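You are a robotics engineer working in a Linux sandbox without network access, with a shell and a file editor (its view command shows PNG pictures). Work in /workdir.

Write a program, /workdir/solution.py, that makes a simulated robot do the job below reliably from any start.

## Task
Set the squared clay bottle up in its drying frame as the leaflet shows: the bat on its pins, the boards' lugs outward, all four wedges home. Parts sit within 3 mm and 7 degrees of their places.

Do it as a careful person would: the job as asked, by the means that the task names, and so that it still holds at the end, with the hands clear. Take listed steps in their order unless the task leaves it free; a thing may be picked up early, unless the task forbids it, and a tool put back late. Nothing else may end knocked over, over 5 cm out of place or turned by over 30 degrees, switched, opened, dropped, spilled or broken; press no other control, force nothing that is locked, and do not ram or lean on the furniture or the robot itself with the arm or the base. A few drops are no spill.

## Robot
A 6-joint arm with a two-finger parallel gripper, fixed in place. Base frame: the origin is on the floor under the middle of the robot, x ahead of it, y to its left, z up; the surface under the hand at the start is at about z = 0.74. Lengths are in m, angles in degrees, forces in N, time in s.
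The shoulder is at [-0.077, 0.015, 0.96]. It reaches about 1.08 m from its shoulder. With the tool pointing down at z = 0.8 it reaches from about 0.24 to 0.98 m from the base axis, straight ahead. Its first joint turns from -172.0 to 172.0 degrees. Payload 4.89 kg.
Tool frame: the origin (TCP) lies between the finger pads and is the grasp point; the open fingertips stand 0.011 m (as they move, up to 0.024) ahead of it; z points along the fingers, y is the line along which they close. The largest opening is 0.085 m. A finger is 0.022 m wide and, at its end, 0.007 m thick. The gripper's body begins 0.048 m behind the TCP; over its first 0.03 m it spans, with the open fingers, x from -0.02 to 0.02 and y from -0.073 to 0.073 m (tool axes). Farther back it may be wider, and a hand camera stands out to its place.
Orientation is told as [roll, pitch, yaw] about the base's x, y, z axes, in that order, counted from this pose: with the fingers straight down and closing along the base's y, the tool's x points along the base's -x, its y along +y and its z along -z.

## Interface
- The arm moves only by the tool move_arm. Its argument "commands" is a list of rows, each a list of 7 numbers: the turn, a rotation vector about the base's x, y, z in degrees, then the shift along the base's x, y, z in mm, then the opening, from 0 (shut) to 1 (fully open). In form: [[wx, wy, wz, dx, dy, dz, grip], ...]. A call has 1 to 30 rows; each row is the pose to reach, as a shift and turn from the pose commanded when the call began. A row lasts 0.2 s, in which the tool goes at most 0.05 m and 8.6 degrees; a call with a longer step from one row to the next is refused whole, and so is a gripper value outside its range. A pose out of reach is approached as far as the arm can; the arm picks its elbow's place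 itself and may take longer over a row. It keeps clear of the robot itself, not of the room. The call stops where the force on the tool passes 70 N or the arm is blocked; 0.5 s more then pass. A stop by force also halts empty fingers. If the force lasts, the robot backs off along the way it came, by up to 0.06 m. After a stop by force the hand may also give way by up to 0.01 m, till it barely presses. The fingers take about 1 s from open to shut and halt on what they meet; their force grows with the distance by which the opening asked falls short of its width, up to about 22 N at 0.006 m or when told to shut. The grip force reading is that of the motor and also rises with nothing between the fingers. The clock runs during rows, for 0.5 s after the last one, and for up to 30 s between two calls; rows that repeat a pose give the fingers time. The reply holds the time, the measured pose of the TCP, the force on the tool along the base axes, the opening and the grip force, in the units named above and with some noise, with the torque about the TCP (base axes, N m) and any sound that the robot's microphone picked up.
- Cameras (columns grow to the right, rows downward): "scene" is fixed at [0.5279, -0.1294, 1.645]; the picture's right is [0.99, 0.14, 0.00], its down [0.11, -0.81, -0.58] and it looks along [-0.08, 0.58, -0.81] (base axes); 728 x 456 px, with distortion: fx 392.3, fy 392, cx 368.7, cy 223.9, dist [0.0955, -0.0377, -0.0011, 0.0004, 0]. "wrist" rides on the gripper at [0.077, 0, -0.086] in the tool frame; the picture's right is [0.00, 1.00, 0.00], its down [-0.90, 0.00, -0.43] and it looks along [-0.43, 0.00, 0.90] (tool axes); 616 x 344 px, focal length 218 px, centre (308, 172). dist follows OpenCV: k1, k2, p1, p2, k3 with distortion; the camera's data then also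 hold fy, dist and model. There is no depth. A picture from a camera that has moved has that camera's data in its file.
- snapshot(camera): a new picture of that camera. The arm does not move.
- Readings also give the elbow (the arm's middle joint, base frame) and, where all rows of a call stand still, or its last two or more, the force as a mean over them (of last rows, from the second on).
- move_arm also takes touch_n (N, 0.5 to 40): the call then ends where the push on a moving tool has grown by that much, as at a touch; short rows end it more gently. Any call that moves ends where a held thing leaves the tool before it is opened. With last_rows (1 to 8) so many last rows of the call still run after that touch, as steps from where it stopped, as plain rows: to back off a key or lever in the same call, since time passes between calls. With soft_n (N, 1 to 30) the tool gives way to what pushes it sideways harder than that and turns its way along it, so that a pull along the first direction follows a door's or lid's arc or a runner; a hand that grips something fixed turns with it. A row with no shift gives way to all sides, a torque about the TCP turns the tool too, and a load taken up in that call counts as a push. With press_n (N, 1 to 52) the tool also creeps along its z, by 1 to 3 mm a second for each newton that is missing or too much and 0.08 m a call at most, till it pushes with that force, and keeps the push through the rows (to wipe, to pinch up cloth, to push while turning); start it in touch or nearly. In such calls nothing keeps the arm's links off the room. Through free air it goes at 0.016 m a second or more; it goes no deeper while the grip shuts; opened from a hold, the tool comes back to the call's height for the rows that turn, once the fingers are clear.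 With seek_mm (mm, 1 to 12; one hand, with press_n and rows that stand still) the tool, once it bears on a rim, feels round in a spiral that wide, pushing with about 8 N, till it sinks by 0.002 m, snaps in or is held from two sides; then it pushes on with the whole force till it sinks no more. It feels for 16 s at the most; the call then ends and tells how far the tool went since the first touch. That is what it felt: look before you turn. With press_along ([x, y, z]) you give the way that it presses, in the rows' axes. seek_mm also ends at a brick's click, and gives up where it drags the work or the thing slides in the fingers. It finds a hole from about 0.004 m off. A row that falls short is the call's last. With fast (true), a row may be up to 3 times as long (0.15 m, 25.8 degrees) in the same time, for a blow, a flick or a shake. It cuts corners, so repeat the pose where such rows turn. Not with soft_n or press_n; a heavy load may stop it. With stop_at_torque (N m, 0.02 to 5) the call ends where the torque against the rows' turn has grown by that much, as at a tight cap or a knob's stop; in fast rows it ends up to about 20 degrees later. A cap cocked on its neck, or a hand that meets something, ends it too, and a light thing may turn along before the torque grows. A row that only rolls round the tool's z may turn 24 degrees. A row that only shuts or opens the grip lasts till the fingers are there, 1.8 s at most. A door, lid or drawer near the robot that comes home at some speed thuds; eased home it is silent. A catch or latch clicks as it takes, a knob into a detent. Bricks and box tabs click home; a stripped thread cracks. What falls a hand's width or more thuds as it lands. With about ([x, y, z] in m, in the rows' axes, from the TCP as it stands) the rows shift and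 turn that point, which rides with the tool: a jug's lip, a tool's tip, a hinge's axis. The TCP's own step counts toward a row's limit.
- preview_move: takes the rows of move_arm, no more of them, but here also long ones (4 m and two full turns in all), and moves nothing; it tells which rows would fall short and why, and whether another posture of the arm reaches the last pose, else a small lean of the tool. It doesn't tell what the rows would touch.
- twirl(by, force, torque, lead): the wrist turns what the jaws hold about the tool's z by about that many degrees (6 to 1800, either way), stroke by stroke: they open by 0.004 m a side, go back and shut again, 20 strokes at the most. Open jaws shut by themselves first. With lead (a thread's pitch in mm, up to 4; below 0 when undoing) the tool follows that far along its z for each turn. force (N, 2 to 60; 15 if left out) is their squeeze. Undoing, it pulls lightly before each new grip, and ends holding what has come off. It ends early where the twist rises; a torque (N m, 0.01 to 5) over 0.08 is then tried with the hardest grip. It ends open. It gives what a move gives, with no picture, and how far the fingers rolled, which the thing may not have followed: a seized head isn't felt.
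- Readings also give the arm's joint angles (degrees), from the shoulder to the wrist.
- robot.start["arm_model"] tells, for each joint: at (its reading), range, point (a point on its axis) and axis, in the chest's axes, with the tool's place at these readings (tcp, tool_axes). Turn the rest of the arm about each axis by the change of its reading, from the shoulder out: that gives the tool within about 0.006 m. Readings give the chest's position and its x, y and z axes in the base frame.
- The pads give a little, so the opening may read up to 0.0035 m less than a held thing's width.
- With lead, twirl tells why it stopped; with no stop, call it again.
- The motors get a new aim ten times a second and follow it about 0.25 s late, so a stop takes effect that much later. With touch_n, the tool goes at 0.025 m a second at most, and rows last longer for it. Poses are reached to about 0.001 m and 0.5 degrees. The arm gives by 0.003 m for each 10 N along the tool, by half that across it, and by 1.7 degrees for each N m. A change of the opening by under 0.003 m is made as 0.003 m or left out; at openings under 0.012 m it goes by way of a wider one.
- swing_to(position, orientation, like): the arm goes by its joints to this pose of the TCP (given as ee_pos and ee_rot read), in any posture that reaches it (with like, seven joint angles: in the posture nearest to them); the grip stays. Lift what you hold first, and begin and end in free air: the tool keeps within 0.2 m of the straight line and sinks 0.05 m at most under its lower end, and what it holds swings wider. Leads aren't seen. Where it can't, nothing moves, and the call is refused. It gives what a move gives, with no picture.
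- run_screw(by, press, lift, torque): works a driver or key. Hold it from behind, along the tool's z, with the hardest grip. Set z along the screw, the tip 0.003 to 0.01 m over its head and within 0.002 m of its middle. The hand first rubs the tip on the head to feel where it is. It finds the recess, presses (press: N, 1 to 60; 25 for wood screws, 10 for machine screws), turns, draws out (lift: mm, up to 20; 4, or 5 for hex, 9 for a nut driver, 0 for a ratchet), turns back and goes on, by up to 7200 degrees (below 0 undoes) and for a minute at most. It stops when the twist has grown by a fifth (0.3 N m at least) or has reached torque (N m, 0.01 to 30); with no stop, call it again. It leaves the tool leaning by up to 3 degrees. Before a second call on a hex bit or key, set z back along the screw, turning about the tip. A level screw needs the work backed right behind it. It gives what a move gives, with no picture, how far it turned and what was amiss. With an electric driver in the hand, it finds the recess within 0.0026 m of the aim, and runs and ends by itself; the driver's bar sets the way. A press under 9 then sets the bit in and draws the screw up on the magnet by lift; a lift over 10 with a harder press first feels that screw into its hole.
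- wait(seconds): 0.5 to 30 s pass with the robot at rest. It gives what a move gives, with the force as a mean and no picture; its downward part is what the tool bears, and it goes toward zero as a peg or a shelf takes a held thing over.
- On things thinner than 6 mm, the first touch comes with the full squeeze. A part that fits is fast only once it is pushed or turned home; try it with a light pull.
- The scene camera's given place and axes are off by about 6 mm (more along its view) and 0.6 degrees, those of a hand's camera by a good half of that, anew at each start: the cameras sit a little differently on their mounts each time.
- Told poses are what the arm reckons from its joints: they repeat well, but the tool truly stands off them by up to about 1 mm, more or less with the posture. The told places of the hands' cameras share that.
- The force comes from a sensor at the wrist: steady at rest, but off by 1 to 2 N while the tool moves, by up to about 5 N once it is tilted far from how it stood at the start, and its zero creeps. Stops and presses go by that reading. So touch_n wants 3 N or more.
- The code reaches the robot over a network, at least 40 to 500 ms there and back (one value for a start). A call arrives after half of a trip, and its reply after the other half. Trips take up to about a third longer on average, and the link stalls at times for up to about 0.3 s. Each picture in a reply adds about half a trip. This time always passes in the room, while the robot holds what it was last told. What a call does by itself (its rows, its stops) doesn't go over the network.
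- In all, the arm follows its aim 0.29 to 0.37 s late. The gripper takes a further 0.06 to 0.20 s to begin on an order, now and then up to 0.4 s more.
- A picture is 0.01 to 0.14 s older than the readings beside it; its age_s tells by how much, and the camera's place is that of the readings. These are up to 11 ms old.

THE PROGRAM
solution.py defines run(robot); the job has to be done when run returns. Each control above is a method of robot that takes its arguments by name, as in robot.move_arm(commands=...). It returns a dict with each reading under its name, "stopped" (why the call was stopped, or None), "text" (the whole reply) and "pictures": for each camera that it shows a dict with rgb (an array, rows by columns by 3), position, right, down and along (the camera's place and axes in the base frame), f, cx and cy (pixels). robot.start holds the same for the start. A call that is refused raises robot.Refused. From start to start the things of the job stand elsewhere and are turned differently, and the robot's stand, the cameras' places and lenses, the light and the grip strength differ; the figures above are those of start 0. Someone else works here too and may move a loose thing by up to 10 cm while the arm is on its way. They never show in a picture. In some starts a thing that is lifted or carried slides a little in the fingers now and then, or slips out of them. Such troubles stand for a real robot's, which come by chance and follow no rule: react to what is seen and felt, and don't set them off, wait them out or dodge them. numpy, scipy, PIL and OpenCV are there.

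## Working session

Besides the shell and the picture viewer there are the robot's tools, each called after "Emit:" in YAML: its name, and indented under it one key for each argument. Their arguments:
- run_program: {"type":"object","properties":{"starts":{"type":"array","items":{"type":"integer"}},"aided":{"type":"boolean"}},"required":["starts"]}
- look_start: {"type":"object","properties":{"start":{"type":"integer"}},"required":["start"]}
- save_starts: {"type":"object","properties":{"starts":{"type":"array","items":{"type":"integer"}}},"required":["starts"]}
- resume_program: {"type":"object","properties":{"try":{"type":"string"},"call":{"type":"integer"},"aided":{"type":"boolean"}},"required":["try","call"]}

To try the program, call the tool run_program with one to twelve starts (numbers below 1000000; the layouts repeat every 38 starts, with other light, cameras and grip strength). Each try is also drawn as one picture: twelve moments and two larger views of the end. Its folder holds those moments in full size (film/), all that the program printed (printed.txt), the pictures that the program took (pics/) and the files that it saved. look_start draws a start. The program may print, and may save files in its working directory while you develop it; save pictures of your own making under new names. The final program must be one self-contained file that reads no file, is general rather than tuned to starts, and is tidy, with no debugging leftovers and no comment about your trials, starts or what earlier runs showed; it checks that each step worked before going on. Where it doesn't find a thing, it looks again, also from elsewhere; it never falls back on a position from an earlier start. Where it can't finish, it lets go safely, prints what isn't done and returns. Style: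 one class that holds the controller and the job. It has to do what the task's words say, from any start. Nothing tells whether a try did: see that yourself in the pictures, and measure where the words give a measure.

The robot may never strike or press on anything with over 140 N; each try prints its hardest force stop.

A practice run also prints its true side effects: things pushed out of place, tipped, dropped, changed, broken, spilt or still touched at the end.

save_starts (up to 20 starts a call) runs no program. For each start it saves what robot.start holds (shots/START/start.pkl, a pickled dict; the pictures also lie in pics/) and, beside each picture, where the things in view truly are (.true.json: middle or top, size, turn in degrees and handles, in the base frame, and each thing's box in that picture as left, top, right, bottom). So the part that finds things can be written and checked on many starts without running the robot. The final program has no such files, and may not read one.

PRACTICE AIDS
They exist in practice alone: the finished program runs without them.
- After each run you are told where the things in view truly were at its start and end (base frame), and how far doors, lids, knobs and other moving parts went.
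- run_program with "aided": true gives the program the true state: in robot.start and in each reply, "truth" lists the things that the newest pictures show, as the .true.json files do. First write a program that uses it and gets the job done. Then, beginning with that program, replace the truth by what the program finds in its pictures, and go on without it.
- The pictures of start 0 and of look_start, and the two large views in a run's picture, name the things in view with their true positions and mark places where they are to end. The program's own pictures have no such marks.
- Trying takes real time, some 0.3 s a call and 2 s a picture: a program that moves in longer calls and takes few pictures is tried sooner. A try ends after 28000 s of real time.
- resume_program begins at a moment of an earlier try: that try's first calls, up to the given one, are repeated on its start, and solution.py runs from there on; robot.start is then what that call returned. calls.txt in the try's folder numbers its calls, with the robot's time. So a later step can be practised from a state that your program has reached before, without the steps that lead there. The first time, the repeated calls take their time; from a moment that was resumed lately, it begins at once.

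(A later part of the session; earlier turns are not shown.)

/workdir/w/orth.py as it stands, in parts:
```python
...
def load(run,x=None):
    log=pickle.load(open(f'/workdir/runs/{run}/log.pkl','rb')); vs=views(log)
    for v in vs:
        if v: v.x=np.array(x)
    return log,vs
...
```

```bash
cd /workdir && cat src/d_find.py dev/survey.py dev/log.py
```

```text
# ---------------------------------------------------------------- finding things

def tones(picture):
    """Brightness, redness and blueness of each pixel, as logarithms."""
    red, green, blue = np.log(blur(picture.rgb.astype(np.float32), 0.8) + 8).transpose(2, 0, 1)
    return np.dstack([(red + green + blue) / 3, red - green, blue - red])


def tint(thing, pictures):
    """A thing's median tones, less those of the table around it."""
    found = []
    around = middle(thing) * [1, 1, 0] + np.concatenate([ring(r, TABLE) for r in (60, 100, 140, 180)])
    for picture in pictures:
        both = []
        for points in (placed(thing.pose, thing.shape.inner), around):
            pixels = project(picture, points)[0][None]
            usable = sample(picture.usable, pixels, cv2.INTER_NEAREST)[0] > 0
            both.append(sample(picture.tones, pixels)[0, usable])
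        if min(map(len, both)) > 10:
            found.append(np.median(both[0], 0) - np.median(both[1], 0))
    return np.median(found, 0) if found else np.zeros(3)


def edge_directions(pictures, grid):
    """Where the pictures agree on edges at the grid's height: a complex number of twice the normal's angle."""
    total, count = 0.0, 0.7
    for picture in pictures:
        image, valid = from_above(picture, picture.tones * np.float32([1.0, 2.0, 1.0]), grid, 56)
        dx, dy = (cv2.Sobel(image, -1, k, 1 - k, scale=1 / 8) for k in (1, 0))
        doubled = (dx * dx - dy * dy).sum(2) + 2j * (dx * dy).sum(2)
        valid = cv2.erode(valid.astype(np.uint8), np.ones((3, 3), np.uint8))
        total, count = total + valid * doubled / (np.abs(doubled) + 0.07 ** 2), count + valid
    field = (total / count).astype(np.complex64)
    field = np.dstack([field.real, field.imag])
    return blur(field, 0.7) - blur(field, 5.0)


def guesses(shape, rest, levels, period, fields, count):
    """Poses at which the shape's level edges, turned about the vertical, match the edge directions best."""
    step, size = fields.step, int(shape.radius / fields.step) + 3
    overhead = Record(camera=shift(z=5000) @ turn(x=180), f=4200.0, centre=np.array([200.0, 200.0]),
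                      usable=np.ones((400, 400), np.uint8))
    seen = outline(Record(shape=shape, pose=rest), overhead)
    points, normals = placed(rest, shape.points[seen.index]), seen.normals * [1, -1]
    layers = [(fields.at(z), np.abs(points[:, 2] - z) < 7) for z in levels]
    yaws = np.linspace(0, period, max(1, int(np.radians(period) * shape.radius / 5)), endpoint=False)
    best, best_yaw = np.full(fields.grid.shape[:2], -1.0, np.float32), np.zeros(fields.grid.shape[:2])
    for yaw in yaws:
        score = 0.0
        for field, use in layers:
            spin = np.exp(1j * np.radians(yaw))
            spots = (points[use, :2] @ [1, 1j]) * spin / step + size * (1 + 1j)
            kernel = np.zeros((2 * size + 1, 2 * size + 1), complex)
            np.add.at(kernel, (spots.imag.round().astype(int), spots.real.round().astype(int)),
                      (normals[use] @ [1, 1j] * spin) ** 2 / sum(use.sum() for _, use in layers))
            score += cv2.filter2D(field[..., 0], -1, kernel.real) + cv2.filter2D(field[..., 1], -1, kernel.imag)
        best_yaw[score > best] = yaw
        best = np.maximum(best, score)
    peaks = np.argwhere(best == cv2.dilate(best, np.ones((9, 9), np.uint8)))
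    peaks = peaks[np.argsort(-best[tuple(peaks.T)])[:count]]
    return [(best[row, col], shift(*fields.grid[row, col, :2]) @ turn(z=best_yaw[row, col]) @ rest) for row, col in peaks]


def edge_fields(pictures, centre, reach, step=3.0):
    """Edge directions over a square of the table, worked out for each height when it is first asked for."""
    grid = level_grid([centre[0], centre[1], 0.0], reach, step)
    return Record(grid=grid, step=step, at=lru_cache(None)(lambda z: edge_directions(pictures, grid + np.float32(z * UP))))


LEVEL = (0.2, 0.2, 10, 10, 10, 3)
FREE = (15, 15, 15, 10, 10, 10)
BOARD_MIDDLE = shift(z=BOARD_HEIGHT / 2)
BOARD_FLAT = turn(x=-90) @ inv(BOARD_MIDDLE)
BOARD_FLIPS = [BOARD_MIDDLE @ flip @ inv(BOARD_MIDDLE) for flip in (turn(), turn(y=180), turn(z=180), turn(x=180))]
PINS = make_shape(WHEEL.solids[1:], pitch=1.0)


def rest(pose, levels, period, least, tints, spread=LEVEL, variants=(turn(),), usual=True):
    """A way of resting: the pose over the origin, the heights of its top edges, the turn after which it looks
    the same, the agreement and range of tints that it must show, and the changes from which fits begin."""
    return Record(pose=pose, levels=levels, period=period, least=least, tints=np.array(tints), spread=spread,
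                  variants=variants, usual=usual)


WOOD, PALE = [(-0.7, -0.15, -0.25), (0.9, 0.12, 0.35)], [(0.15, -0.22, -0.2), (1.0, 0.06, 0.4)]
GREY, BROWN = [(-1.2, -0.4, 0.08), (0.5, -0.02, 0.9)], [(-1.3, 0.08, -0.9), (-0.05, 0.42, 0.0)]
RED = [(-1.4, 0.35, -2.0), (0.3, 1.4, -0.3)]
BOARD_LEANS = [BOARD_MIDDLE @ shift(y=-rise) @ turn(x=pitch) @ inv(BOARD_MIDDLE)
               for rise, pitch in ((0, 5), (0, -5), (10, 0), (18, 16), (18, -16), (26, 0))]
WHEEL.rests = [rest(shift(z=785), [785], 1, 0.35, GREY)]
BAT.rests = [rest(shift(z=z), [z, z - SLOT_DEPTH], 180, 0.38, WOOD, usual=z == 797) for z in (797, 812, 767)]
BOTTLE.rests = [rest(shift(z=TABLE), [888], 1, 0.3, GREY, variants=[turn(z=yaw) for yaw in (0, 30, 60)])]
COLLAR.rests = [rest(shift(z=TABLE), [756], 90, 0.33, BROWN)]
RACK.rests = [rest(shift(z=TABLE), [766], 180, 0.45, WOOD, variants=[shift(y=y) for y in (0, 52, -52)])]
BOARD.rests = [rest(shift(z=750) @ BOARD_FLAT, [753], 180, 0.42, PALE, FREE, BOARD_LEANS),
               rest(shift(z=TABLE + 3), [858], 180, 0.3, WOOD, (2, 2, 10, 10, 10, 6),
                    [shift(x=x) @ flip for x in (0, 11, -11) for flip in BOARD_FLIPS[::2]])]
WEDGE.rests = [rest(shift(0, -6.3, 784), [804], 180, 0.25, RED, variants=[shift(y=y) for y in (0, 13, -13)])]


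def nearest_pictures(pictures, point, count=7):
    """The nearest pictures that have this point in view."""
    def shows(picture):
        return sample(picture.usable, project(picture, point[None])[0][None], cv2.INTER_NEAREST)[0, 0]
    return sorted(filter(shows, pictures), key=lambda picture: norm(picture.camera[:3, 3] - point))[:count]


def best_fit(shape, poses, pictures, others, spread, pivot=None):
    """The best of the fits that begin at these poses."""
    trials = [Record(shape=shape, pose=pose) for pose in poses]
    best = trials[0] if len(trials) == 1 else max(
        trials, key=lambda trial: fit(trial, pictures, others, spread, pivot, reaches=(6, 3.5, 2)))
    best.score = fit(best, pictures, others, spread, pivot)
    return best


def overlap(thing, others):
    """How deep a thing reaches into the table or into other things."""
    points = placed(thing.pose, thing.shape.points)
    depths = [depth_in(other.shape, placed(inv(other.pose), points)).min() for other in others
              if other is not thing and norm(middle(other) - middle(thing)) < other.shape.radius + thing.shape.radius]
    return -min(depths + [points[:, 2].min() - TABLE])


def coincide(thing, other):
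    """Whether two things take up the same room."""
    return (depth_in(other.shape, placed(inv(other.pose) @ thing.pose, thing.shape.inner)) < 1).mean() > 0.2


def plausible(thing, way, pictures):
    tone = tint(thing, pictures)
    return thing.score > way.least and ((way.tints[0] < tone) & (tone < way.tints[1])).all()


def lowest(thing):
    return placed(thing.pose, thing.shape.points)[:, 2].min()


def orient_board(board, pictures, others):
    """Settles on which face and end the lugs are; board.lead tells by how much the best way won."""
    others = [other for other in others if other is not board]
    evidence = []
    for flip in BOARD_FLIPS:
        trial = Record(shape=BOARD, pose=board.pose @ flip)
        sunk, rise, lugs_down = TABLE - lowest(trial), trial.pose[2, 2], trial.pose[2, 1] < -0.98
        total = -10.0 * max(0.0, sunk - 3)
        if rise > 0.9 or (lugs_down and 0.06 < rise < 0.14 and sunk > -3.5):
            total += 12.0
        for seen in outlines(trial, pictures, others):
            offset, merit = snap_to_edges(seen, 1.5)
            on_lug = BOARD.points[seen.index, 1] > 5.5
            total += (np.sqrt(merit) * np.exp(-0.5 * offset ** 2) - 0.28)[on_lug].sum()
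        evidence.append(total)
    second, first = np.argsort(evidence)[-2:]
    board.pose, board.lead = board.pose @ BOARD_FLIPS[first], evidence[first] - evidence[second]
    board.evidence = evidence


def orient_wheel(wheel, pictures, others):
    def pins_at(yaw):
        return Record(shape=PINS, pose=wheel.pose @ turn(z=yaw))
    pins = max(map(pins_at, range(0, 180, 2)), key=lambda trial: agreement(trial, pictures, others)[0])
    fit(pins, pictures, others, (0.01, 0.01, 3, 0.1, 0.1, 0.1), reaches=(2, 1.5, 1.5))
    wheel.pose = pins.pose


def find(shape, count, known, pictures, fields, unusual=False):
    """Up to count things of this shape that the pictures show besides the known ones."""
    candidates = []
    for way in shape.rests:
        if way.usual or unusual:
            for _, pose in guesses(shape, way.pose, way.levels, way.period, fields, 2 * count + 2):
                near = nearest_pictures(pictures, placed(pose, shape.middle[None])[0])
                if near:
                    thing = best_fit(shape, [pose @ variant for variant in way.variants], near, known, way.spread)
                    candidates.append((thing, way, near))
    found = []
    while len(found) < count:
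        fitting = [thing for thing, way, near in candidates
                   if plausible(thing, way, near) and not any(coincide(thing, other) for other in known + found)]
        if not fitting:
            break
        found.append(max(fitting, key=lambda thing: thing.score))
        for thing, way, near in candidates:
            if 0 < norm(middle(thing) - middle(found[-1])) < 2 * shape.radius:
                thing.score = fit(thing, near, known + found, way.spread, reaches=(3, 2, 1.5))
    return found


WEDGE_FLIP = shift(y=6.3) @ turn(z=180) @ shift(y=-6.3)


def rack_of(wedges, pictures, others):
    """The rack that these wedges stand in. Their flat faces lie on its marks, so it tells their way round too."""
    poses = [wedges[0].pose @ flip @ shift(0, y, -44) for flip in (turn(), WEDGE_FLIP) for y in (-72, -24, 24, 72)]
    spots = np.array([middle(wedge) for wedge in wedges])
    reaches = np.array([np.abs(placed(inv(pose), spots)[:, 1]).max() for pose in poses])
    poses = [pose for pose, reach in zip(poses, reaches) if reach < max(90, reaches.min() + 1)]
    rack = best_fit(WEDGE_RACK, poses, nearest_pictures(pictures, spots.mean(0)), others, (0.1, 0.1, 4, 2, 0.3, 0.5))
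    for wedge in wedges:
        wedge.pose = min((wedge.pose, wedge.pose @ WEDGE_FLIP),
                         key=lambda pose: abs((inv(rack.pose) @ pose)[1, 3] % 48 - 24))
    return rack


def map_room(pictures, things, centre, step=6.0):
    """Distances to the edge of the bare table, and to whatever else may stand tall: leaflet, pots, walls."""
    grid = level_grid([centre[0], centre[1], TABLE], 800, step)
    layers, weights = [], []
    for picture in pictures:
        bare = np.ones_like(picture.usable)
        for thing in things:
            pixels, depth = project(picture, placed(thing.pose, np.concatenate(thing.shape.solids)))
            if depth.min() > 30:
                cv2.fillConvexPoly(bare, cv2.convexHull(pixels.round().astype(np.int32)), 0)
        tone, valid = from_above(picture, blur(picture.tones, 2.0), grid, 62)
        valid &= from_above(picture, cv2.erode(bare, np.ones((11, 11), np.uint8)), grid)[0] > 0
        layers.append(tone)
        weights.append(valid * unit(picture.camera[:3, 3] - grid)[..., 2] ** 6)
    layers, weights = np.array(layers), np.array(weights)
    close = norm(grid[..., :2] - centre[:2], axis=2) < 300
    usual = np.median(layers[(weights > 0) & close], 0)
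    odd = (norm((layers - usual) * [0.0, 2.0, 1.0], axis=3) > 0.36) | (layers[..., 0] - usual[0] > 0.4)
    wood = ((weights * ~odd).sum(0) > 0.5 * weights.sum(0)).astype(np.uint8)
    for thing in things:
        spots = (placed(thing.pose, np.concatenate(thing.shape.solids))[:, :2] - grid[0, 0, :2]) / step
        footprint = cv2.convexHull(spots.round().astype(np.int32))
        cv2.fillConvexPoly(wood, footprint, 1)
        cv2.polylines(wood, [footprint], True, 1, 7)
    wood = cv2.morphologyEx(wood, cv2.MORPH_OPEN, np.ones((5, 5), np.uint8))
    wood = cv2.morphologyEx(wood, cv2.MORPH_CLOSE, np.ones((7, 7), np.uint8))
    table = np.zeros_like(wood)
    cv2.drawContours(table, [max(cv2.findContours(wood, cv2.RETR_EXTERNAL, cv2.CHAIN_APPROX_SIMPLE)[0],
                                 key=cv2.contourArea)], 0, 1, -1)
    in_front = grid[..., :2] @ unit(centre[:2]) < norm(centre[:2]) - 60
    inside, clear = (step * (cv2.distanceTransform(mask.astype(np.uint8), cv2.DIST_L2, 5) - 0.5)
                     for mask in (table, (table > 0) | in_front))
    return Record(corner=grid[0, 0, :2], step=step, inside=inside, clear=clear)


def look_up(room, layer, points):
    cells = np.clip(((points[..., :2] - room.corner) / room.step).round().astype(int), 0, len(layer) - 1)
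    return layer[cells[..., 1], cells[..., 0]]
def run(robot):
    robot=_Logged(robot); S=Record(tool=None,sum=None)
    def read(r):
        S.r=r; S.tool=frame(Rotation.from_euler('xyz',r['ee_rot'],degrees=True).as_matrix()@DOWN[:3,:3],np.array(r['ee_pos'])*1e3)
    read(robot.start); S.sum=S.tool.copy()
    def follow(poses):
        rows=[]; last=S.tool
        for a,b in zip(poses,poses[1:]+[None]):
            if b is None or apart(last,b)[0]>8 or apart(last,b)[1]>46: rows+=line(last,a,46,8); last=a
        rows+=[rows[-1]]
        while rows:
            part,rows=rows[:20],rows[20:]
            cmd=[[*map(float,np.concatenate(difference(S.tool,p))),1.0] for p in part]
            S.sum=frame(turn(*cmd[-1][:3])[:3,:3]@S.sum[:3,:3],S.sum[:3,3]+cmd[-1][3:6])
            read(robot.move_arm(commands=cmd))
            if S.r['stopped']: print(S.r['stopped'],S.tool[:3,3]); raise SystemExit
    def go(T):
        path=arc(S.tool,T); q=posture(path)
        if q.slack.min()<0: print('unreachable',T[:3,3],q.joints[q.slack.argmin()]); return False
        follow(path); return True
    def snap():
        return make_picture(robot.snapshot(camera='wrist')['pictures']['wrist'],S.tool,85.,MOUNT)
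    az=bearing(S.tool[:2,3])
    follow([shift(z=max(1,1100-S.tool[2,3]))@S.tool])
    go(viewpoint(polar(660,az),620,az,14)); p=snap()
    g=np.stack(np.meshgrid(np.arange(-400,1100,4.),np.arange(-600,1100,4.)),-1); P=np.dstack([g,np.full(g.shape[:2],785.)])
    uv,_=project(p,P); L=np.log(p.rgb.astype(np.float32)+8); c=sample(L[...,2]-L[...,0],uv); m=sample(p.usable,uv,0)>0
    c=np.where(m,c-np.median(c[m]),0).astype(np.float32); c=np.minimum(c,0.6)
    r=np.hypot(*np.mgrid[-32:33,-32:33])*4; k=(r<95)/(r<95).sum()-((r>101)&(r<125))/((r>101)&(r<125)).sum()
    sc=cv2.filter2D(c,-1,k); rr=np.hypot(g[...,0],g[...,1]); sc[(rr<480)|(rr>900)]=0; w=g.reshape(-1,2)[sc.argmax()]; az=bearing(w); print('wheel',w,az,norm(w),sc.max())
    for da,r,yaw,sl in SURVEY:
        T=viewpoint(polar(r,az+da),430/np.cos(np.radians(sl)),az+da+yaw,sl)
        if go(T): snap()
    for yaw,sl in ((-90,20),(0,35),(90,20)):
        if go(viewpoint(np.r_[w,785],300/np.cos(np.radians(sl)),az+yaw,sl)): snap()
    robot.save()
SURVEY=[(28,720,-90,0),(20,840,0,24),(16,560,0,0),(-2,700,90,0),(-12,840,0,24),(-22,700,-90,0),(-28,500,0,0),(-36,820,0,24),(-44,680,90,0)]
import pickle as _pickle, time as _time
np.set_printoptions(precision=2, suppress=True, linewidth=170)
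class _Logged:
    def __init__(s, robot):
        s.r=robot; s.Refused=robot.Refused; s.start=robot.start; s.n=0; s.L=[]; s.extra=[]
        s._put('start',{},robot.start)
    def _put(s,name,kw,r):
        s.last=r
        s.L.append((name,kw,r if isinstance(r,str) else {**r,'pictures':{c:{k:v for k,v in p.items() if k!='rgb'} for c,p in r.get('pictures',{}).items()}}))
    def save(s):
        if type(s.r).__name__=='Replay': return
        with open('log.pkl','wb') as f: _pickle.dump(s.L,f)
    def __getattr__(s,name):
        def call(**kw):
            s.n+=1
            try: r=getattr(s.r,name)(**kw)
            except s.Refused as e: s._put(name,kw,str(e)); raise
            s._put(name,kw,r); return r
        return call
```

```bash
cd /workdir && cat w/rl.py w/t_find.py w/t_room.py w/tab.py w/mont.py; ls w runs shots | head -150; ls runs/011_start10 runs/011_start10/pics | head -50
```

```text
import sys,pickle,glob,json,os,time; sys.path.insert(0,'/workdir/w')
from sol import *
import sol
from mont import mont
np.set_printoptions(precision=2, suppress=True, linewidth=170)
def rundir(r): return r if r.startswith('/') else sorted(glob.glob(f'/workdir/runs/*{r}'))[-1]
def readlog(r):
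    d=rundir(r); L=pickle.load(open(d+'/log.pkl','rb'))
    files={c:iter(sorted(glob.glob(f'{d}/pics/*_{c}.png'),key=lambda f:int(os.path.basename(f).split('_')[0]))) for c in ('wrist','scene')}
    for n,kw,r in L:
        if not isinstance(r,str):
            for c,p in r['pictures'].items(): p['file']=next(files[c],None)
    return d,L
def withrgb(p): return {**p,'rgb':cv2.imread(p['file'])[...,::-1].copy()}
def eepose(r): return frame(Rotation.from_euler('xyz',r['ee_rot'],degrees=True).as_matrix()@DOWN[:3,:3],np.array(r['ee_pos'])*1e3)
def truth_pose(t):
    c=np.array(t['centre'])*1e3; n=t['name']; Y=turn(z=t['yaw'])
    if n=='drying board': return 'board',shift(*c)@Y@turn(x=t.get('tilt',0))@turn(z=180)@shift(0,-4,-58)
    if n=='slotted bat': return 'bat',shift(*c)@Y@shift(z=13.5)
    if n=='squared clay bottle': return 'bottle',shift(*c)@Y@shift(z=-75)
    if n=='wooden collar': return 'collar',shift(*c)@Y@shift(z=-8)
    if n=='red wedge': return 'wedge',shift(*c)@Y@turn(z=180)@shift(0,-6.3,7)
    if n=='board rack': return 'rack',shift(*c)@Y@shift(z=-13)
    if n=='wedge rack': return 'wedge rack',shift(*c)@Y@shift(z=-22)
    return n,shift(*c)@Y
def survey_pics(r,n=13):
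    d,L=readlog(r); P=[]; truth={}
    for i,(nm,kw,rep) in enumerate(L):
        if isinstance(rep,str): continue
        if len(P)>=n: break
        for t in rep.get('truth') or []: truth[(t['name'],tuple(t['centre']))]=t
        if nm=='snapshot':
            data=withrgb(rep['pictures']['wrist']); p=make_picture(data,T,85.,MOUNT); p.told=told_camera(data); P.append(p)
        elif 'ee_pos' in rep: T=eepose(rep)
    offs=np.array([np.concatenate(difference(p.told,p.tool@MOUNT)) for p in P]); off=offs.mean(0)
    for p in P: p.tool=tool_from_camera(p.told,off); set_mount(p,MOUNT)
    return P,[truth_pose(t) for t in truth.values()],offs
def cached(r):
    d=rundir(r); P,tr,offs=survey_pics(r); f=d+'/cal.pkl'
    if not os.path.exists(f): pickle.dump(calibrate(P[1:]),open(f,'wb'))
    m,tz=pickle.load(open(f,'rb'))
    for p in P: set_mount(p,m)
    return P,tr,tz
SETS=lambda:[os.path.dirname(f) for f in sorted(glob.glob('/workdir/runs/01[0-9]_*/log.pkl'),key=lambda f:int(f.split('start')[1].split('/')[0]))]
SH={'board':BOARD,'bat':BAT,'bottle':BOTTLE,'collar':COLLAR,'wedge':WEDGE,'rack':RACK,'wedge rack':WEDGE_RACK}
def nameof(t): return [k for k,v in {**SH,'wheel':WHEEL,'stand':STAND}.items() if v is t.shape][0]
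def overlay(p,things,sc=1,focus=None,size=300,gain=1.2):
    im=np.clip(p.rgb[...,::-1]*gain,0,255).astype(np.uint8); lo=np.zeros(2,int)
    if focus is not None:
        uv=project(p,placed(focus.pose,focus.shape.points))[0]; c=np.clip((uv.min(0)+uv.max(0))/2,0,[615,343]); r=min(170,max(np.ptp(uv,axis=0))/2+8)
        lo=np.maximum(c-r,0).astype(int); im=im[lo[1]:int(c[1]+r),lo[0]:int(c[0]+r)]; sc=size/(2*r)
    im=cv2.resize(im,None,fx=sc,fy=sc,interpolation=cv2.INTER_CUBIC)
    for t in things:
        s=outline(t,p,things,1.6 if sc>1.5 else 3)
        if len(s.index)<1: continue
        o,m=snap_to_edges(s,1.5); m=m*np.exp(-.5*(o/.7)**2)
        for u,k in zip((s.pixels-lo+.5)*sc-.5,m): cv2.circle(im,tuple((u*16).astype(int)),8,(0,255,0) if k>.4 else (255,0,255),-1,cv2.LINE_AA,4)
    return im
def old22(run):
    X=[0.0083,0.0371,-0.0588,-1.1533,0.4767,5.3777]; m=shift(*X[3:])@MOUNT@turn(*X[:3])
    log=[e for e in pickle.load(open(f'/workdir/runs/{run}/log.pkl','rb')) if e['cam']=='wrist']; P=[]
    for e in log:
        p=make_picture(e['pic'],eepose(e['read']),e['read']['grip_width']*1e3,MOUNT); p.told=told_camera(e['pic']); p.name=e['name']; P.append(p)
    off=np.mean([np.concatenate(difference(p.told,p.tool@MOUNT)) for p in P],0)
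    for p in P: p.tool=tool_from_camera(p.told,off); set_mount(p,m)
    return P

def alt_board(T):
    c=placed(T,np.array([[0,4,58.]]))[0]; tilt=np.degrees(np.arccos(T[2,2])); Y=turn(z=bearing(-T[:,0]))
    return shift(*c)@Y@turn(x=-tilt)@turn(z=180)@shift(0,-4,-58)
import sys; sys.path.insert(0,'/workdir/w')
from rl import *
def perr(x,T):
    n=nameof(x); sym={'bottle':90,'collar':90,'bat':180,'rack':180,'wedge':180,'wedge rack':180}.get(n,360)
    return min(apart(x.pose@turn(z=k),T)[0] for k in range(0,360,sym)),norm(middle(x)-placed(T,x.shape.middle[None])[0])
for d in SETS():
    if len(sys.argv)>1 and d.split('start')[1] not in sys.argv[1:]: continue
    P,tr,tz=cached(d); P=P[1:]; t=time.time()
    c=np.mean([p.camera[:3,3] for p in P],0); F=edge_fields(P,polar(700,bearing(c)),640); K=[]; tr+=[(n,alt_board(T)) for n,T in tr if n=='board']
    for S,n in ((WHEEL,1),(BAT,1),(BOTTLE,1),(COLLAR,1),(RACK,1),(BOARD,5),(WEDGE,5)): K+=find(S,n,K,P,F)
    o=[]
    for x in K:
        near=nearest_pictures(P,middle(x)); n=nameof(x)
        if n=='wheel': orient_wheel(x,near,K); o.append('wheel z%.1f y%.1f'%(x.pose[2,3],bearing(x.pose[:,0])%180)); continue
        if n=='board': orient_board(x,near,K); x.score=fit(x,near,K,FREE)
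        e=min((perr(x,T) for m,T in tr if m==n),key=lambda e:e[1]+e[0]/10)
        if n=='board': o.append('\n    B%.2f z%.0f t%.0f L%.0f %s e%.0f/%.0f'%(x.score,middle(x)[2],np.degrees(np.arccos(x.pose[2,2])),x.lead,np.round(sorted(x.evidence)[-2:]),*e) if (e[0]>4 or e[1]>3 or x.lead<12) else 'B')
        elif e[0]>3 or e[1]>3: o.append('%s %.2f e%.0f/%.0f'%(n,x.score,*e))
        else: o.append(n[:2])
    print(d[-2:],round(time.time()-t),*o,flush=True)
import sys; sys.path.insert(0,'/workdir/w')
from rl import *
ims=[]
for d in SETS()[:12]:
    P,tr,tz=cached(d); P=P[1:]; f=d+'/things.pkl'
    if not os.path.exists(f):
        c=np.mean([p.camera[:3,3] for p in P],0); F=edge_fields(P,polar(700,bearing(c)),640); K=[]
        for S,n in ((WHEEL,1),(BAT,1),(BOTTLE,1),(COLLAR,1),(RACK,1),(BOARD,4),(WEDGE,4)): K+=find(S,n,K,P,F)
        pickle.dump([(nameof(k),k.pose) for k in K],open(f,'wb'))
    K=[Record(shape={**SH,'wheel':WHEEL}[n],pose=T) for n,T in pickle.load(open(f,'rb'))]
    W=[k for k in K if k.shape is WEDGE]; wr=rack_of(W,P,K); K.append(wr)
    T=[T for n,T in tr if n=='wedge']; print(d[-2:],round(wr.score,2),[round(w.pose[:2,1]@T[0][:2,1]) for w in W],[ (wr.pose[:2,3]-T[:2,3]).round(1) for n,T in tr if n=='wedge rack'],end=' ')
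    t=time.time(); R=map_room(P,K,K[0].pose[:3,3]); print(round(time.time()-t,1))
    g=level_grid([*K[0].pose[:2,3],740],800,6.); A=0;Wt=1e-9
    for p in P:
        im,v=from_above(p,p.rgb,g,62); w=(v*unit(p.camera[:3,3]-g)[...,2]**20)[...,None]; A=A+im*w; Wt=Wt+w
    im=cv2.resize(np.clip(A/Wt*1.2,0,255).astype(np.uint8)[...,::-1],None,fx=1.5,fy=1.5)
    for L,col in ((R.inside,(0,255,0)),(R.clear,(0,0,255))):
        cs,_=cv2.findContours(cv2.resize((L>0).astype(np.uint8),None,fx=1.5,fy=1.5),cv2.RETR_LIST,1); cv2.drawContours(im,cs,-1,col,1)
    for n,T in tr:
        if n=='leaflet': cv2.polylines(im,[((placed(T,oblong(-210,210,-96,96,0))[:,:2]-R.corner)/4).astype(np.int32)],True,(255,0,0),1)
    ims.append(im[::-1].copy())
mont(ims,'/workdir/w/m3.png',4,1)
import json,pickle
for s in range(38):
    T={}
    for c in ('scene','wrist'):
        for t in json.load(open(f'shots/{s}/pics/000_{c}.true.json'))['things']:
            T[(t['name'],tuple(t['centre']))]=t
    d=pickle.load(open(f'shots/{s}/start.pkl','rb'))
    sh={'slotted bat':'bat','squared clay bottle':'bot','wooden collar':'col','drying board':'B','wedge rack':'wr'}
    o=[]
    w=0
    for t in T.values():
        if t['name']=='red wedge': w+=1; continue
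        n=sh.get(t['name'],t['name'])
        if n=='B': o.append('B(%d,%d,%d y%d t%d)'%(*[round(1000*x) for x in t['centre']],t['yaw'],t['tilt']))
        else: o.append('%s(%d,%d y%d)'%(n,*[round(1000*x) for x in t['centre'][:2]],t['yaw']))
    print(s,'ee',[round(x,2) for x in d['ee_pos']],round(d['ee_rot'][2]),' '.join(o),w)
import sys, cv2, numpy as np
def mont(files, out, cols=2, scale=1.0, crop=None, label=True):
    ims=[]
    for f in files:
        im=cv2.imread(f) if isinstance(f,str) else f
        if crop: im=im[crop[1]:crop[3],crop[0]:crop[2]]
        im=cv2.resize(im,None,fx=scale,fy=scale,interpolation=cv2.INTER_CUBIC if scale>=1 else cv2.INTER_AREA)
        if label and isinstance(f,str): cv2.putText(im,f[-34:],(3,12),0,0.4,(0,255,255),1)
        ims.append(im)
    h=max(i.shape[0] for i in ims); w=max(i.shape[1] for i in ims)
    rows=(len(ims)+cols-1)//cols
    M=np.zeros((rows*h,cols*w,3),np.uint8)
    for k,i in enumerate(ims): M[k//cols*h:k//cols*h+i.shape[0],k%cols*w:k%cols*w+i.shape[1]]=i
    cv2.imwrite(out,M)
if __name__=='__main__':
    mont(sys.argv[4:],sys.argv[1],int(sys.argv[2]),float(sys.argv[3]))
runs:
002_start1
004_start10
005_start22
006_start22
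007_start22
010_start0
011_start10
011_start11
011_start12
011_start14
011_start15
011_start18
011_start19
011_start2
011_start20
011_start4
011_start5
011_start9

shots:
0
1
10
11
12
13
14
15
16
17
18
19
2
20
21
22
23
24
25
26
27
28
29
3
30
31
32
33
34
35
36
37
4
5
6
7
8
9

w:
base.py
cal.py
fitbottle.py
m1.png
m2.png
m3.png
meas.py
mont.py
orth.py
rl.py
show.py
sol.py
t1.py
t2.py
t_find.py
t_guess.py
t_room.py
tab.py
runs/011_start10:
cal.pkl
calls.txt
film
film.png
log.pkl
pics
printed.txt
solution.py
things.pkl

runs/011_start10/pics:
000_scene.json
000_scene.png
000_wrist.json
000_wrist.png
003_wrist.json
003_wrist.png
006_wrist.json
006_wrist.png
008_wrist.json
008_wrist.png
011_wrist.json
011_wrist.png
013_wrist.json
013_wrist.png
016_wrist.json
016_wrist.png
018_wrist.json
018_wrist.png
021_wrist.json
021_wrist.png
023_wrist.json
023_wrist.png
026_wrist.json
026_wrist.png
029_wrist.json
029_wrist.png
031_wrist.json
031_wrist.png
034_wrist.json
034_wrist.png
```

View /workdir/start0/pics/000_scene.png

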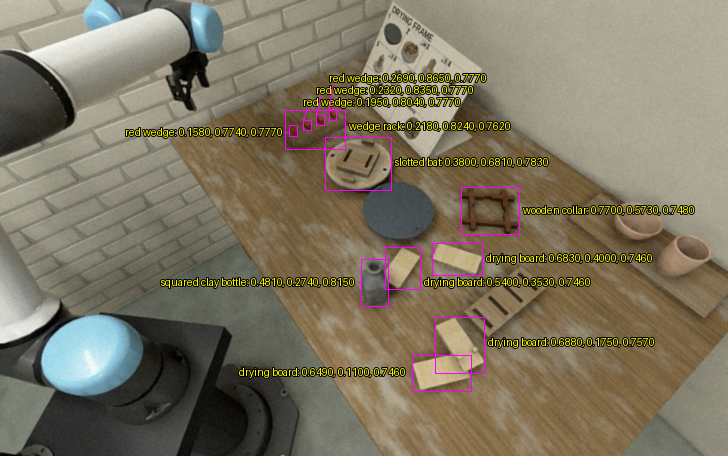

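```bash
cd /workdir && python w/tab.py; python -c "
import json;print(json.dumps(json.load(open('shots/0/pics/000_scene.true.json')))[:2500])"; ls runs/007_start22 runs/006_start22; cat runs/007_start22/printed.txt | head -40
```

```text
0 ee [-0.01, 0.63, 1.02] 0 bat(380,681 y-13) bot(481,274 y23) col(770,573 y-178) B(688,175,757 y-147 t85) B(649,110,746 y-68 t84) B(540,353,746 y-25 t84) B(683,400,746 y72 t84) wr(218,824 y-51) 4
1 ee [0.03, 0.58, 1.1] 0 bat(341,620 y0) bot(538,350 y25) col(687,447 y93) B(502,196,746 y108 t84) B(776,111,746 y104 t84) B(854,403,746 y180 t84) B(923,312,746 y-12 t84) wr(170,754 y-44) 4
2 ee [0.53, 0.07, 1.05] 0 bat(444,658 y-10) bot(622,570 y137) col(779,446 y-65) B(575,210,746 y143 t84) B(953,213,746 y-63 t84) B(579,92,746 y-69 t84) B(734,196,770 y45 t78) board rack(795,223 y-45) 4
3 ee [-0.06, 0.64, 1.03] 0 bat(319,637 y-38) bot(573,289 y32) col(736,514 y161) B(373,306,746 y143 t84) B(488,119,746 y103 t84) B(397,112,746 y-162 t84) B(673,386,798 y-33 t0) wr(161,776 y-64) 4
4 ee [0.44, 0.22, 1.02] 0 bat(357,650 y-6) bot(868,339 y9) col(721,485 y-45) B(580,70,746 y80 t84) B(854,215,798 y-89 t0) B(727,61,746 y-62 t84) B(536,349,746 y107 t84) board rack(725,223 y-45) 4
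5 ee [0.18, 0.54, 1.04] 0 bat(321,763 y-41) bot(424,643 y-34) col(610,561 y-64) B(543,438,746 y82 t84) B(408,248,746 y94 t84) B(455,387,746 y-138 t84) B(527,293,746 y-14 t84) wr(133,855 y-73) 4
6 ee [0.43, 0.26, 1.07] 0 bat(400,680 y-10) bot(592,409 y-30) col(811,591 y43) B(695,339,746 y-116 t84) B(432,339,746 y106 t84) B(640,449,746 y-136 t84) B(590,224,798 y113 t0) 4
7 ee [0.56, 0.05, 1.01] 0 bat(360,623 y-24) bot(621,297 y-40) col(711,454 y49) B(802,113,746 y160 t84) B(825,363,746 y-52 t84) B(439,122,746 y84 t84) B(528,269,746 y-131 t84) board rack(725,223 y-45) 4
8 ee [0.52, 0.39, 1.07] 0 bat(440,699 y-31) bot(648,570 y144) col(782,471 y-65) B(412,419,746 y4 t84) B(656,258,798 y115 t0) B(868,146,798 y73 t0) B(486,248,746 y110 t84) 4
9 ee [0.56, -0.02, 1.09] 0 bat(593,169 y-82) bot(757,-7 y-154) col(782,-235 y-41) B(801,-426,746 y-153 t84) B(599,-530,746 y-27 t84) B(468,-310,746 y125 t84) B(622,-207,746 y170 t84) 4
10 ee [0.57, 0.07, 1.02] 0 bat(684,211 y-74) bot(751,-7 y168) col(798,-168 y157) B(395,-337,798 y32 t0) B(468,-253,746 y18 t84) B(467,-170,756 y176 t84) B(606,-279,746 y-79 t84) wr(564,412 y-69) leaflet(943,224 y-90) 4
11 ee [0.35, 0.27, 1.01] 0 bat(508,674 y-32) bot(753,325 y150) col(900,461 y-57) B(486,280,746 y156 t84) B(997,300,749 y-175 t90) B(942,112,746 y38 t84) B(747,533,746 y-68 t84) 4
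12 ee [-0.12, 0.5, 1.02] 0 bat(294,738 y-2) bot(338,342 y48) col(654,552 y-52) B(523,105,746 y113 t84) B(381,166,746 y-30 t84) B(454,386,746 y-87 t84) B(606,343,766 y-155 t74) 4
13 ee [0.26, 0.41, 1.09] 0 bat(350,725 y-43) bot(281,409 y133) col(600,519 y-163) B(751,448,798 y-113 t0) B(643,100,749 y158 t90) B(352,305,746 y-92 t84) B(475,248,746 y-38 t84) 4
14 ee [0.52, 0.34, 1.04] 0 bat(278,560 y-21) bot(496,317 y63) col(690,400 y-52) B(815,544,746 y122 t84) B(788,108,746 y-50 t84) B(514,597,746 y49 t84) B(569,194,746 y5 t84) board rack(725,223 y-45) 4
15 ee [0.35, 0.29, 1.04] 0 bat(262,703 y-21) bot(371,421 y37) col(689,531 y-52) B(506,462,746 y87 t84) B(760,450,749 y-102 t83) B(430,270,746 y12 t84) B(697,132,746 y-6 t84) board rack(689,329 y-45) 4
16 ee [0.31, 0.49, 1.11] 0 bat(369,665 y-53) bot(564,292 y11) col(734,528 y94) B(578,83,798 y61 t0) B(899,384,746 y18 t84) B(639,393,746 y107 t84) B(573,172,746 y138 t84) 4
17 ee [0.59, -0.13, 1.01] 0 bat(588,189 y-90) bot(424,-117 y-48) col(842,-191 y53) B(809,-393,746 y-2 t84) B(432,-298,746 y130 t84) B(616,-226,746 y-47 t84) B(395,-412,746 y-100 t84) board rack(620,-405 y-90) 4
18 ee [0.54, 0.07, 1.06] 0 bat(347,845 y-44) bot(427,285 y-82) col(672,564 y-22) B(583,389,746 y38 t84) B(829,332,798 y-49 t0) B(367,419,746 y123 t84) B(708,163,746 y104 t84) 4
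19 ee [0.34, 0.43, 1.07] 0 bat(426,643 y-52) bot(361,470 y92) col(712,483 y-5) B(503,297,798 y81 t0) B(753,306,746 y134 t84) B(664,391,754 y-60 t91) B(440,181,746 y-14 t84) 4
20 ee [0.12, 0.46, 1.01] 0 bat(231,576 y-43) bot(383,272 y46) col(662,532 y176) B(668,42,749 y-157 t90) B(502,137,746 y142 t84) B(813,220,746 y115 t84) B(413,124,749 y166 t90) wr(132,714 y-36) 4
21 ee [0.53, 0.17, 1.08] 0 bat(299,617 y-29) bot(394,249 y168) col(697,382 y-46) B(478,174,746 y134 t84) B(556,77,746 y-104 t84) B(840,437,746 y-129 t84) B(656,532,746 y-7 t84) board rack(725,223 y-45) 4
22 ee [0.53, 0.17, 1.03] 0 bat(291,631 y-34) bot(460,237 y-112) col(737,518 y-83) B(743,252,806 y-35 t0) B(580,349,746 y157 t84) B(554,171,746 y74 t84) B(722,93,798 y46 t0) board rack(790,319 y-35) 4
23 ee [0.42, 0.47, 1.1] 0 bat(377,707 y-51) bot(474,315 y-173) col(685,466 y-44) B(842,330,749 y138 t90) B(604,267,769 y-135 t67) B(595,586,746 y59 t84) B(813,215,746 y-43 t84) 4
24 ee [0.56, 0.02, 1.11] 0 bat(395,681 y-29) bot(781,124 y-149) col(822,569 y70) B(465,404,746 y125 t84) B(984,445,746 y22 t84) B(614,329,746 y7 t84) B(689,471,746 y-124 t84) 4
25 ee [0.55, -0.05, 1.02] 0 bat(427,625 y-35) bot(608,519 y-13) col(803,432 y71) B(589,267,746 y158 t84) B(812,-17,746 y121 t84) B(930,296,746 y-90 t84) B(840,18,764 y-64 t85) board rack(795,152 y-45) 4
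26 ee [0.2, 0.5, 1.0] 0 bat(434,601 y-31) bot(353,404 y-135) col(771,431 y54) B(766,24,798 y-145 t0) B(521,155,746 y17 t84) B(940,358,746 y81 t84) B(656,307,746 y-43 t84) wr(295,762 y-44) 4
27 ee [0.54, 0.14, 1.04] 0 bat(454,757 y-24) bot(657,679 y21) col(814,529 y-31) B(735,137,749 y161 t90) B(674,364,798 y-42 t0) B(813,139,749 y150 t90) B(446,282,746 y76 t84) 4
28 ee [0.15, 0.43, 1.07] 0 bat(278,741 y-35) bot(545,398 y116) col(688,591 y-179) B(317,447,746 y-2 t84) B(588,94,760 y66 t90) B(505,215,749 y-159 t90) B(600,128,746 y-24 t84) 4
29 ee [0.56, -0.0, 1.02] 0 bat(411,694 y-13) bot(415,354 y-59) col(600,341 y133) B(874,376,746 y-28 t84) B(908,284,749 y158 t90) B(642,534,746 y-63 t84) B(857,158,746 y-69 t84) board rack(760,258 y-45) 4
30 ee [0.37, 0.27, 1.05] 0 bat(354,724 y-27) bot(685,184 y95) col(713,579 y-2) B(848,467,746 y44 t84) B(634,327,746 y124 t84) B(402,405,746 y-141 t84) B(501,375,746 y135 t84) 4
31 ee [0.59, 0.11, 1.07] 0 bat(262,663 y-28) bot(536,392 y41) col(748,566 y-121) B(797,207,746 y-51 t84) B(543,129,746 y64 t84) B(347,338,746 y49 t84) B(554,289,746 y-45 t84) board rack(725,294 y-45) 4
32 ee [0.2, 0.4, 1.1] 0 bat(400,607 y-38) bot(537,201 y31) col(636,332 y161) B(754,411,752 y129 t95) B(901,290,746 y-26 t84) B(766,13,746 y-81 t84) B(832,107,746 y124 t84) 4
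33 ee [0.32, 0.42, 1.02] 0 bat(296,752 y-18) bot(351,286 y-104) col(566,548 y-133) B(730,480,746 y-102 t84) B(613,119,746 y121 t84) B(464,226,746 y7 t84) B(610,406,746 y-34 t84) board rack(654,294 y-45) 4
34 ee [0.46, 0.4, 1.02] 0 bat(271,709 y1) bot(508,358 y29) col(603,490 y-40) B(757,249,746 y-48 t84) B(616,167,746 y-80 t84) B(290,373,746 y31 t84) B(500,157,746 y13 t84) board rack(654,293 y-45) 4
35 ee [0.41, 0.22, 1.06] 0 bat(287,648 y0) bot(388,320 y127) col(603,503 y-131) B(375,178,746 y-31 t84) B(553,297,746 y-37 t84) B(769,62,749 y-169 t90) B(769,392,746 y50 t84) board rack(689,258 y-45) 4
36 ee [0.51, 0.32, 1.05] 0 bat(348,559 y-27) bot(660,299 y81) col(751,432 y32) B(942,177,746 y12 t84) B(633,127,746 y152 t84) B(957,408,746 y98 t84) B(441,277,746 y78 t84) board rack(795,223 y-45) 4
37 ee [0.56, 0.02, 1.05] 0 bat(384,537 y-24) bot(644,383 y-168) col(439,129 y149) B(582,24,798 y-36 t0) B(543,184,753 y132 t98) B(702,28,746 y77 t84) B(926,295,746 y-121 t84) board rack(795,152 y-45) 4
{"time_s": 0.0, "things": [{"name": "slotted bat", "centre": [0.38, 0.681, 0.783], "size": [0.2, 0.2, 0.027], "yaw": -13.0, "tilt": 0, "foot_top_z": [0.77, 0.797], "box": [325, 137, 391, 190]}, {"name": "squared clay bottle", "centre": [0.481, 0.274, 0.815], "size": [0.056, 0.056, 0.15], "yaw": 23.0, "tilt": 0, "foot_top_z": [0.74, 0.89], "box": [361, 259, 388, 306]}, {"name": "wooden collar", "centre": [0.77, 0.573, 0.748], "size": [0.148, 0.148, 0.016], "yaw": -178.0, "tilt": 0, "foot_top_z": [0.74, 0.756], "box": [461, 187, 519, 234]}, {"name": "drying board", "centre": [0.688, 0.175, 0.757], "size": [0.054, 0.018, 0.116], "yaw": -147.0, "tilt": 85, "foot_top_z": [0.74, 0.773], "box": [435, 317, 484, 373]}, {"name": "drying board", "centre": [0.649, 0.11, 0.746], "size": [0.054, 0.018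, 0.116], "yaw": -68.0, "tilt": 84, "foot_top_z": [0.732, 0.761], "box": [412, 355, 471, 391]}, {"name": "drying board", "centre": [0.54, 0.353, 0.746], "size": [0.054, 0.018, 0.116], "yaw": -25.0, "tilt": 84, "foot_top_z": [0.732, 0.761], "box": [385, 247, 420, 289]}, {"name": "drying board", "centre": [0.683, 0.4, 0.746], "size": [0.054, 0.018, 0.116], "yaw": 72.0, "tilt": 84, "foot_top_z": [0.732, 0.761], "box": [432, 243, 482, 275]}, {"name": "red wedge", "centre": [0.158, 0.774, 0.777], "size": [0.028, 0.013, 0.054], "yaw": -51.0, "tilt": 0, "foot_top_z": [0.75, 0.804], "box": [289, 125, 297, 136]}, {"name": "red wedge", "centre": [0.195, 0.804, 0.777], "size": [0.028, 0.013, 0.054], "yaw": -51.0, "tilt": 0, "foot_top_z": [0.75, 0.804], "box": [303, 120, 311, 130]}, {"name": "red wedge", "centre": [0.232, 0.835, 0.777], "size": [0.028, 0.013, 0.054], "yaw": -51.0, "tilt": 0, "foot_top_z": [0.75, 0.804], "box": [316, 114, 324, 125]}, {"name": "red wedge", "centre": [0.269, 0.865, 0.777], "size": [0.028, 0.013, 0.054], "yaw": -51.0, "tilt": 0, "foot_top_z": [0.75, 0.804], "box": [329, 109, 336, 120]}, {"name": "wedge rack", "centre": [0.218, 0.824, 0.762], "size": [0.044, 0.19, 0.044], "yaw": -51.0, "tilt": 0, "foot_top_z": [0.74, 0.784], "box": [285, 110, 345, 149]}]}
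runs/006_start22:
calls.txt
film
film.png
log.pkl
pics
printed.txt
solution.py

runs/007_start22:
calls.txt
film
film.png
log.pkl
pics
printed.txt
solution.py
wedge t 32.2 p [0.1536, 0.7055, 0.8151] [-0.1, -0.1, 70.9] F [-0.7, 0.0, 0.5] T [0.01, -0.08, 0.04] w 0.0281 22.3 None
wedge t 34.6 p [0.1537, 0.7053, 0.865] [-0.1, 0.0, 70.9] F [-0.2, 0.2, -0.6] T [-0.02, -0.04, -0.01] w 0.0281 22.6 None
touch t 49.1 p [0.1534, 0.7057, 0.815] [-0.1, -0.1, 70.9] F [0.3, -0.2, 0.0] T [0.03, 0.03, 0.03] w 0.0281 22.4 stopped in row 28: the force on the tool changed by as much as was asked; the commanded pose now lies on the row's line, as far along as the tool got
wedge t 58.4 p [0.1541, 0.7057, 0.815] [0.1, 0.2, -19.0] F [0.5, -0.3, 0.4] T [0.05, 0.06, 0.04] w 0.0127 23.0 None
wedge t 60.8 p [0.1541, 0.7053, 0.865] [0.1, 0.2, -19.0] F [-0.3, -0.1, -0.2] T [0.02, -0.04, 0.0] w 0.0127 23.0 None
 t 72.8 p [0.0605, 0.4914, 1.2464] [27.0, -16.5, 62.5] F [-0.8, -1.6, -1.4] T [0.29, -0.07, -0.12] w 0.0127 22.3 None
 t 74.1 p [0.0606, 0.4913, 1.2463] [27.0, -16.4, 62.5] F [-0.6, -1.5, -1.0] T [0.26, -0.08, -0.11] w 0.0127 23.0 None
touch t 85.6 p [0.1141, 0.6972, 0.8567] [27.0, -16.8, 44.2] F [-1.2, -1.5, -1.2] T [0.29, -0.15, -0.1] w 0.0127 22.4 None
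board t 100.9 p [0.7447, 0.2545, 0.869] [-0.2, 0.0, 55.0] F [-0.4, 0.2, 0.8] T [-0.02, -0.06, 0.01] w 0.0541 22.6 None
board t 103.3 p [0.7452, 0.2544, 0.9181] [-0.2, 0.0, 54.9] F [-0.6, 0.0, -0.9] T [0.0, -0.1, 0.01] w 0.0541 22.6 None
 t 117.4 p [0.0408, 0.4776, 1.3445] [0.0, -54.0, 178.9] F [0.6, -2.6, -0.6] T [0.27, -0.01, -0.33] w 0.0541 22.6 None
 t 119.8 p [0.0398, 0.479, 1.3446] [-38.6, -40.3, -130.0] F [0.8, -2.2, -1.0] T [0.28, 0.08, -0.29] w 0.0541 23.1 None
```

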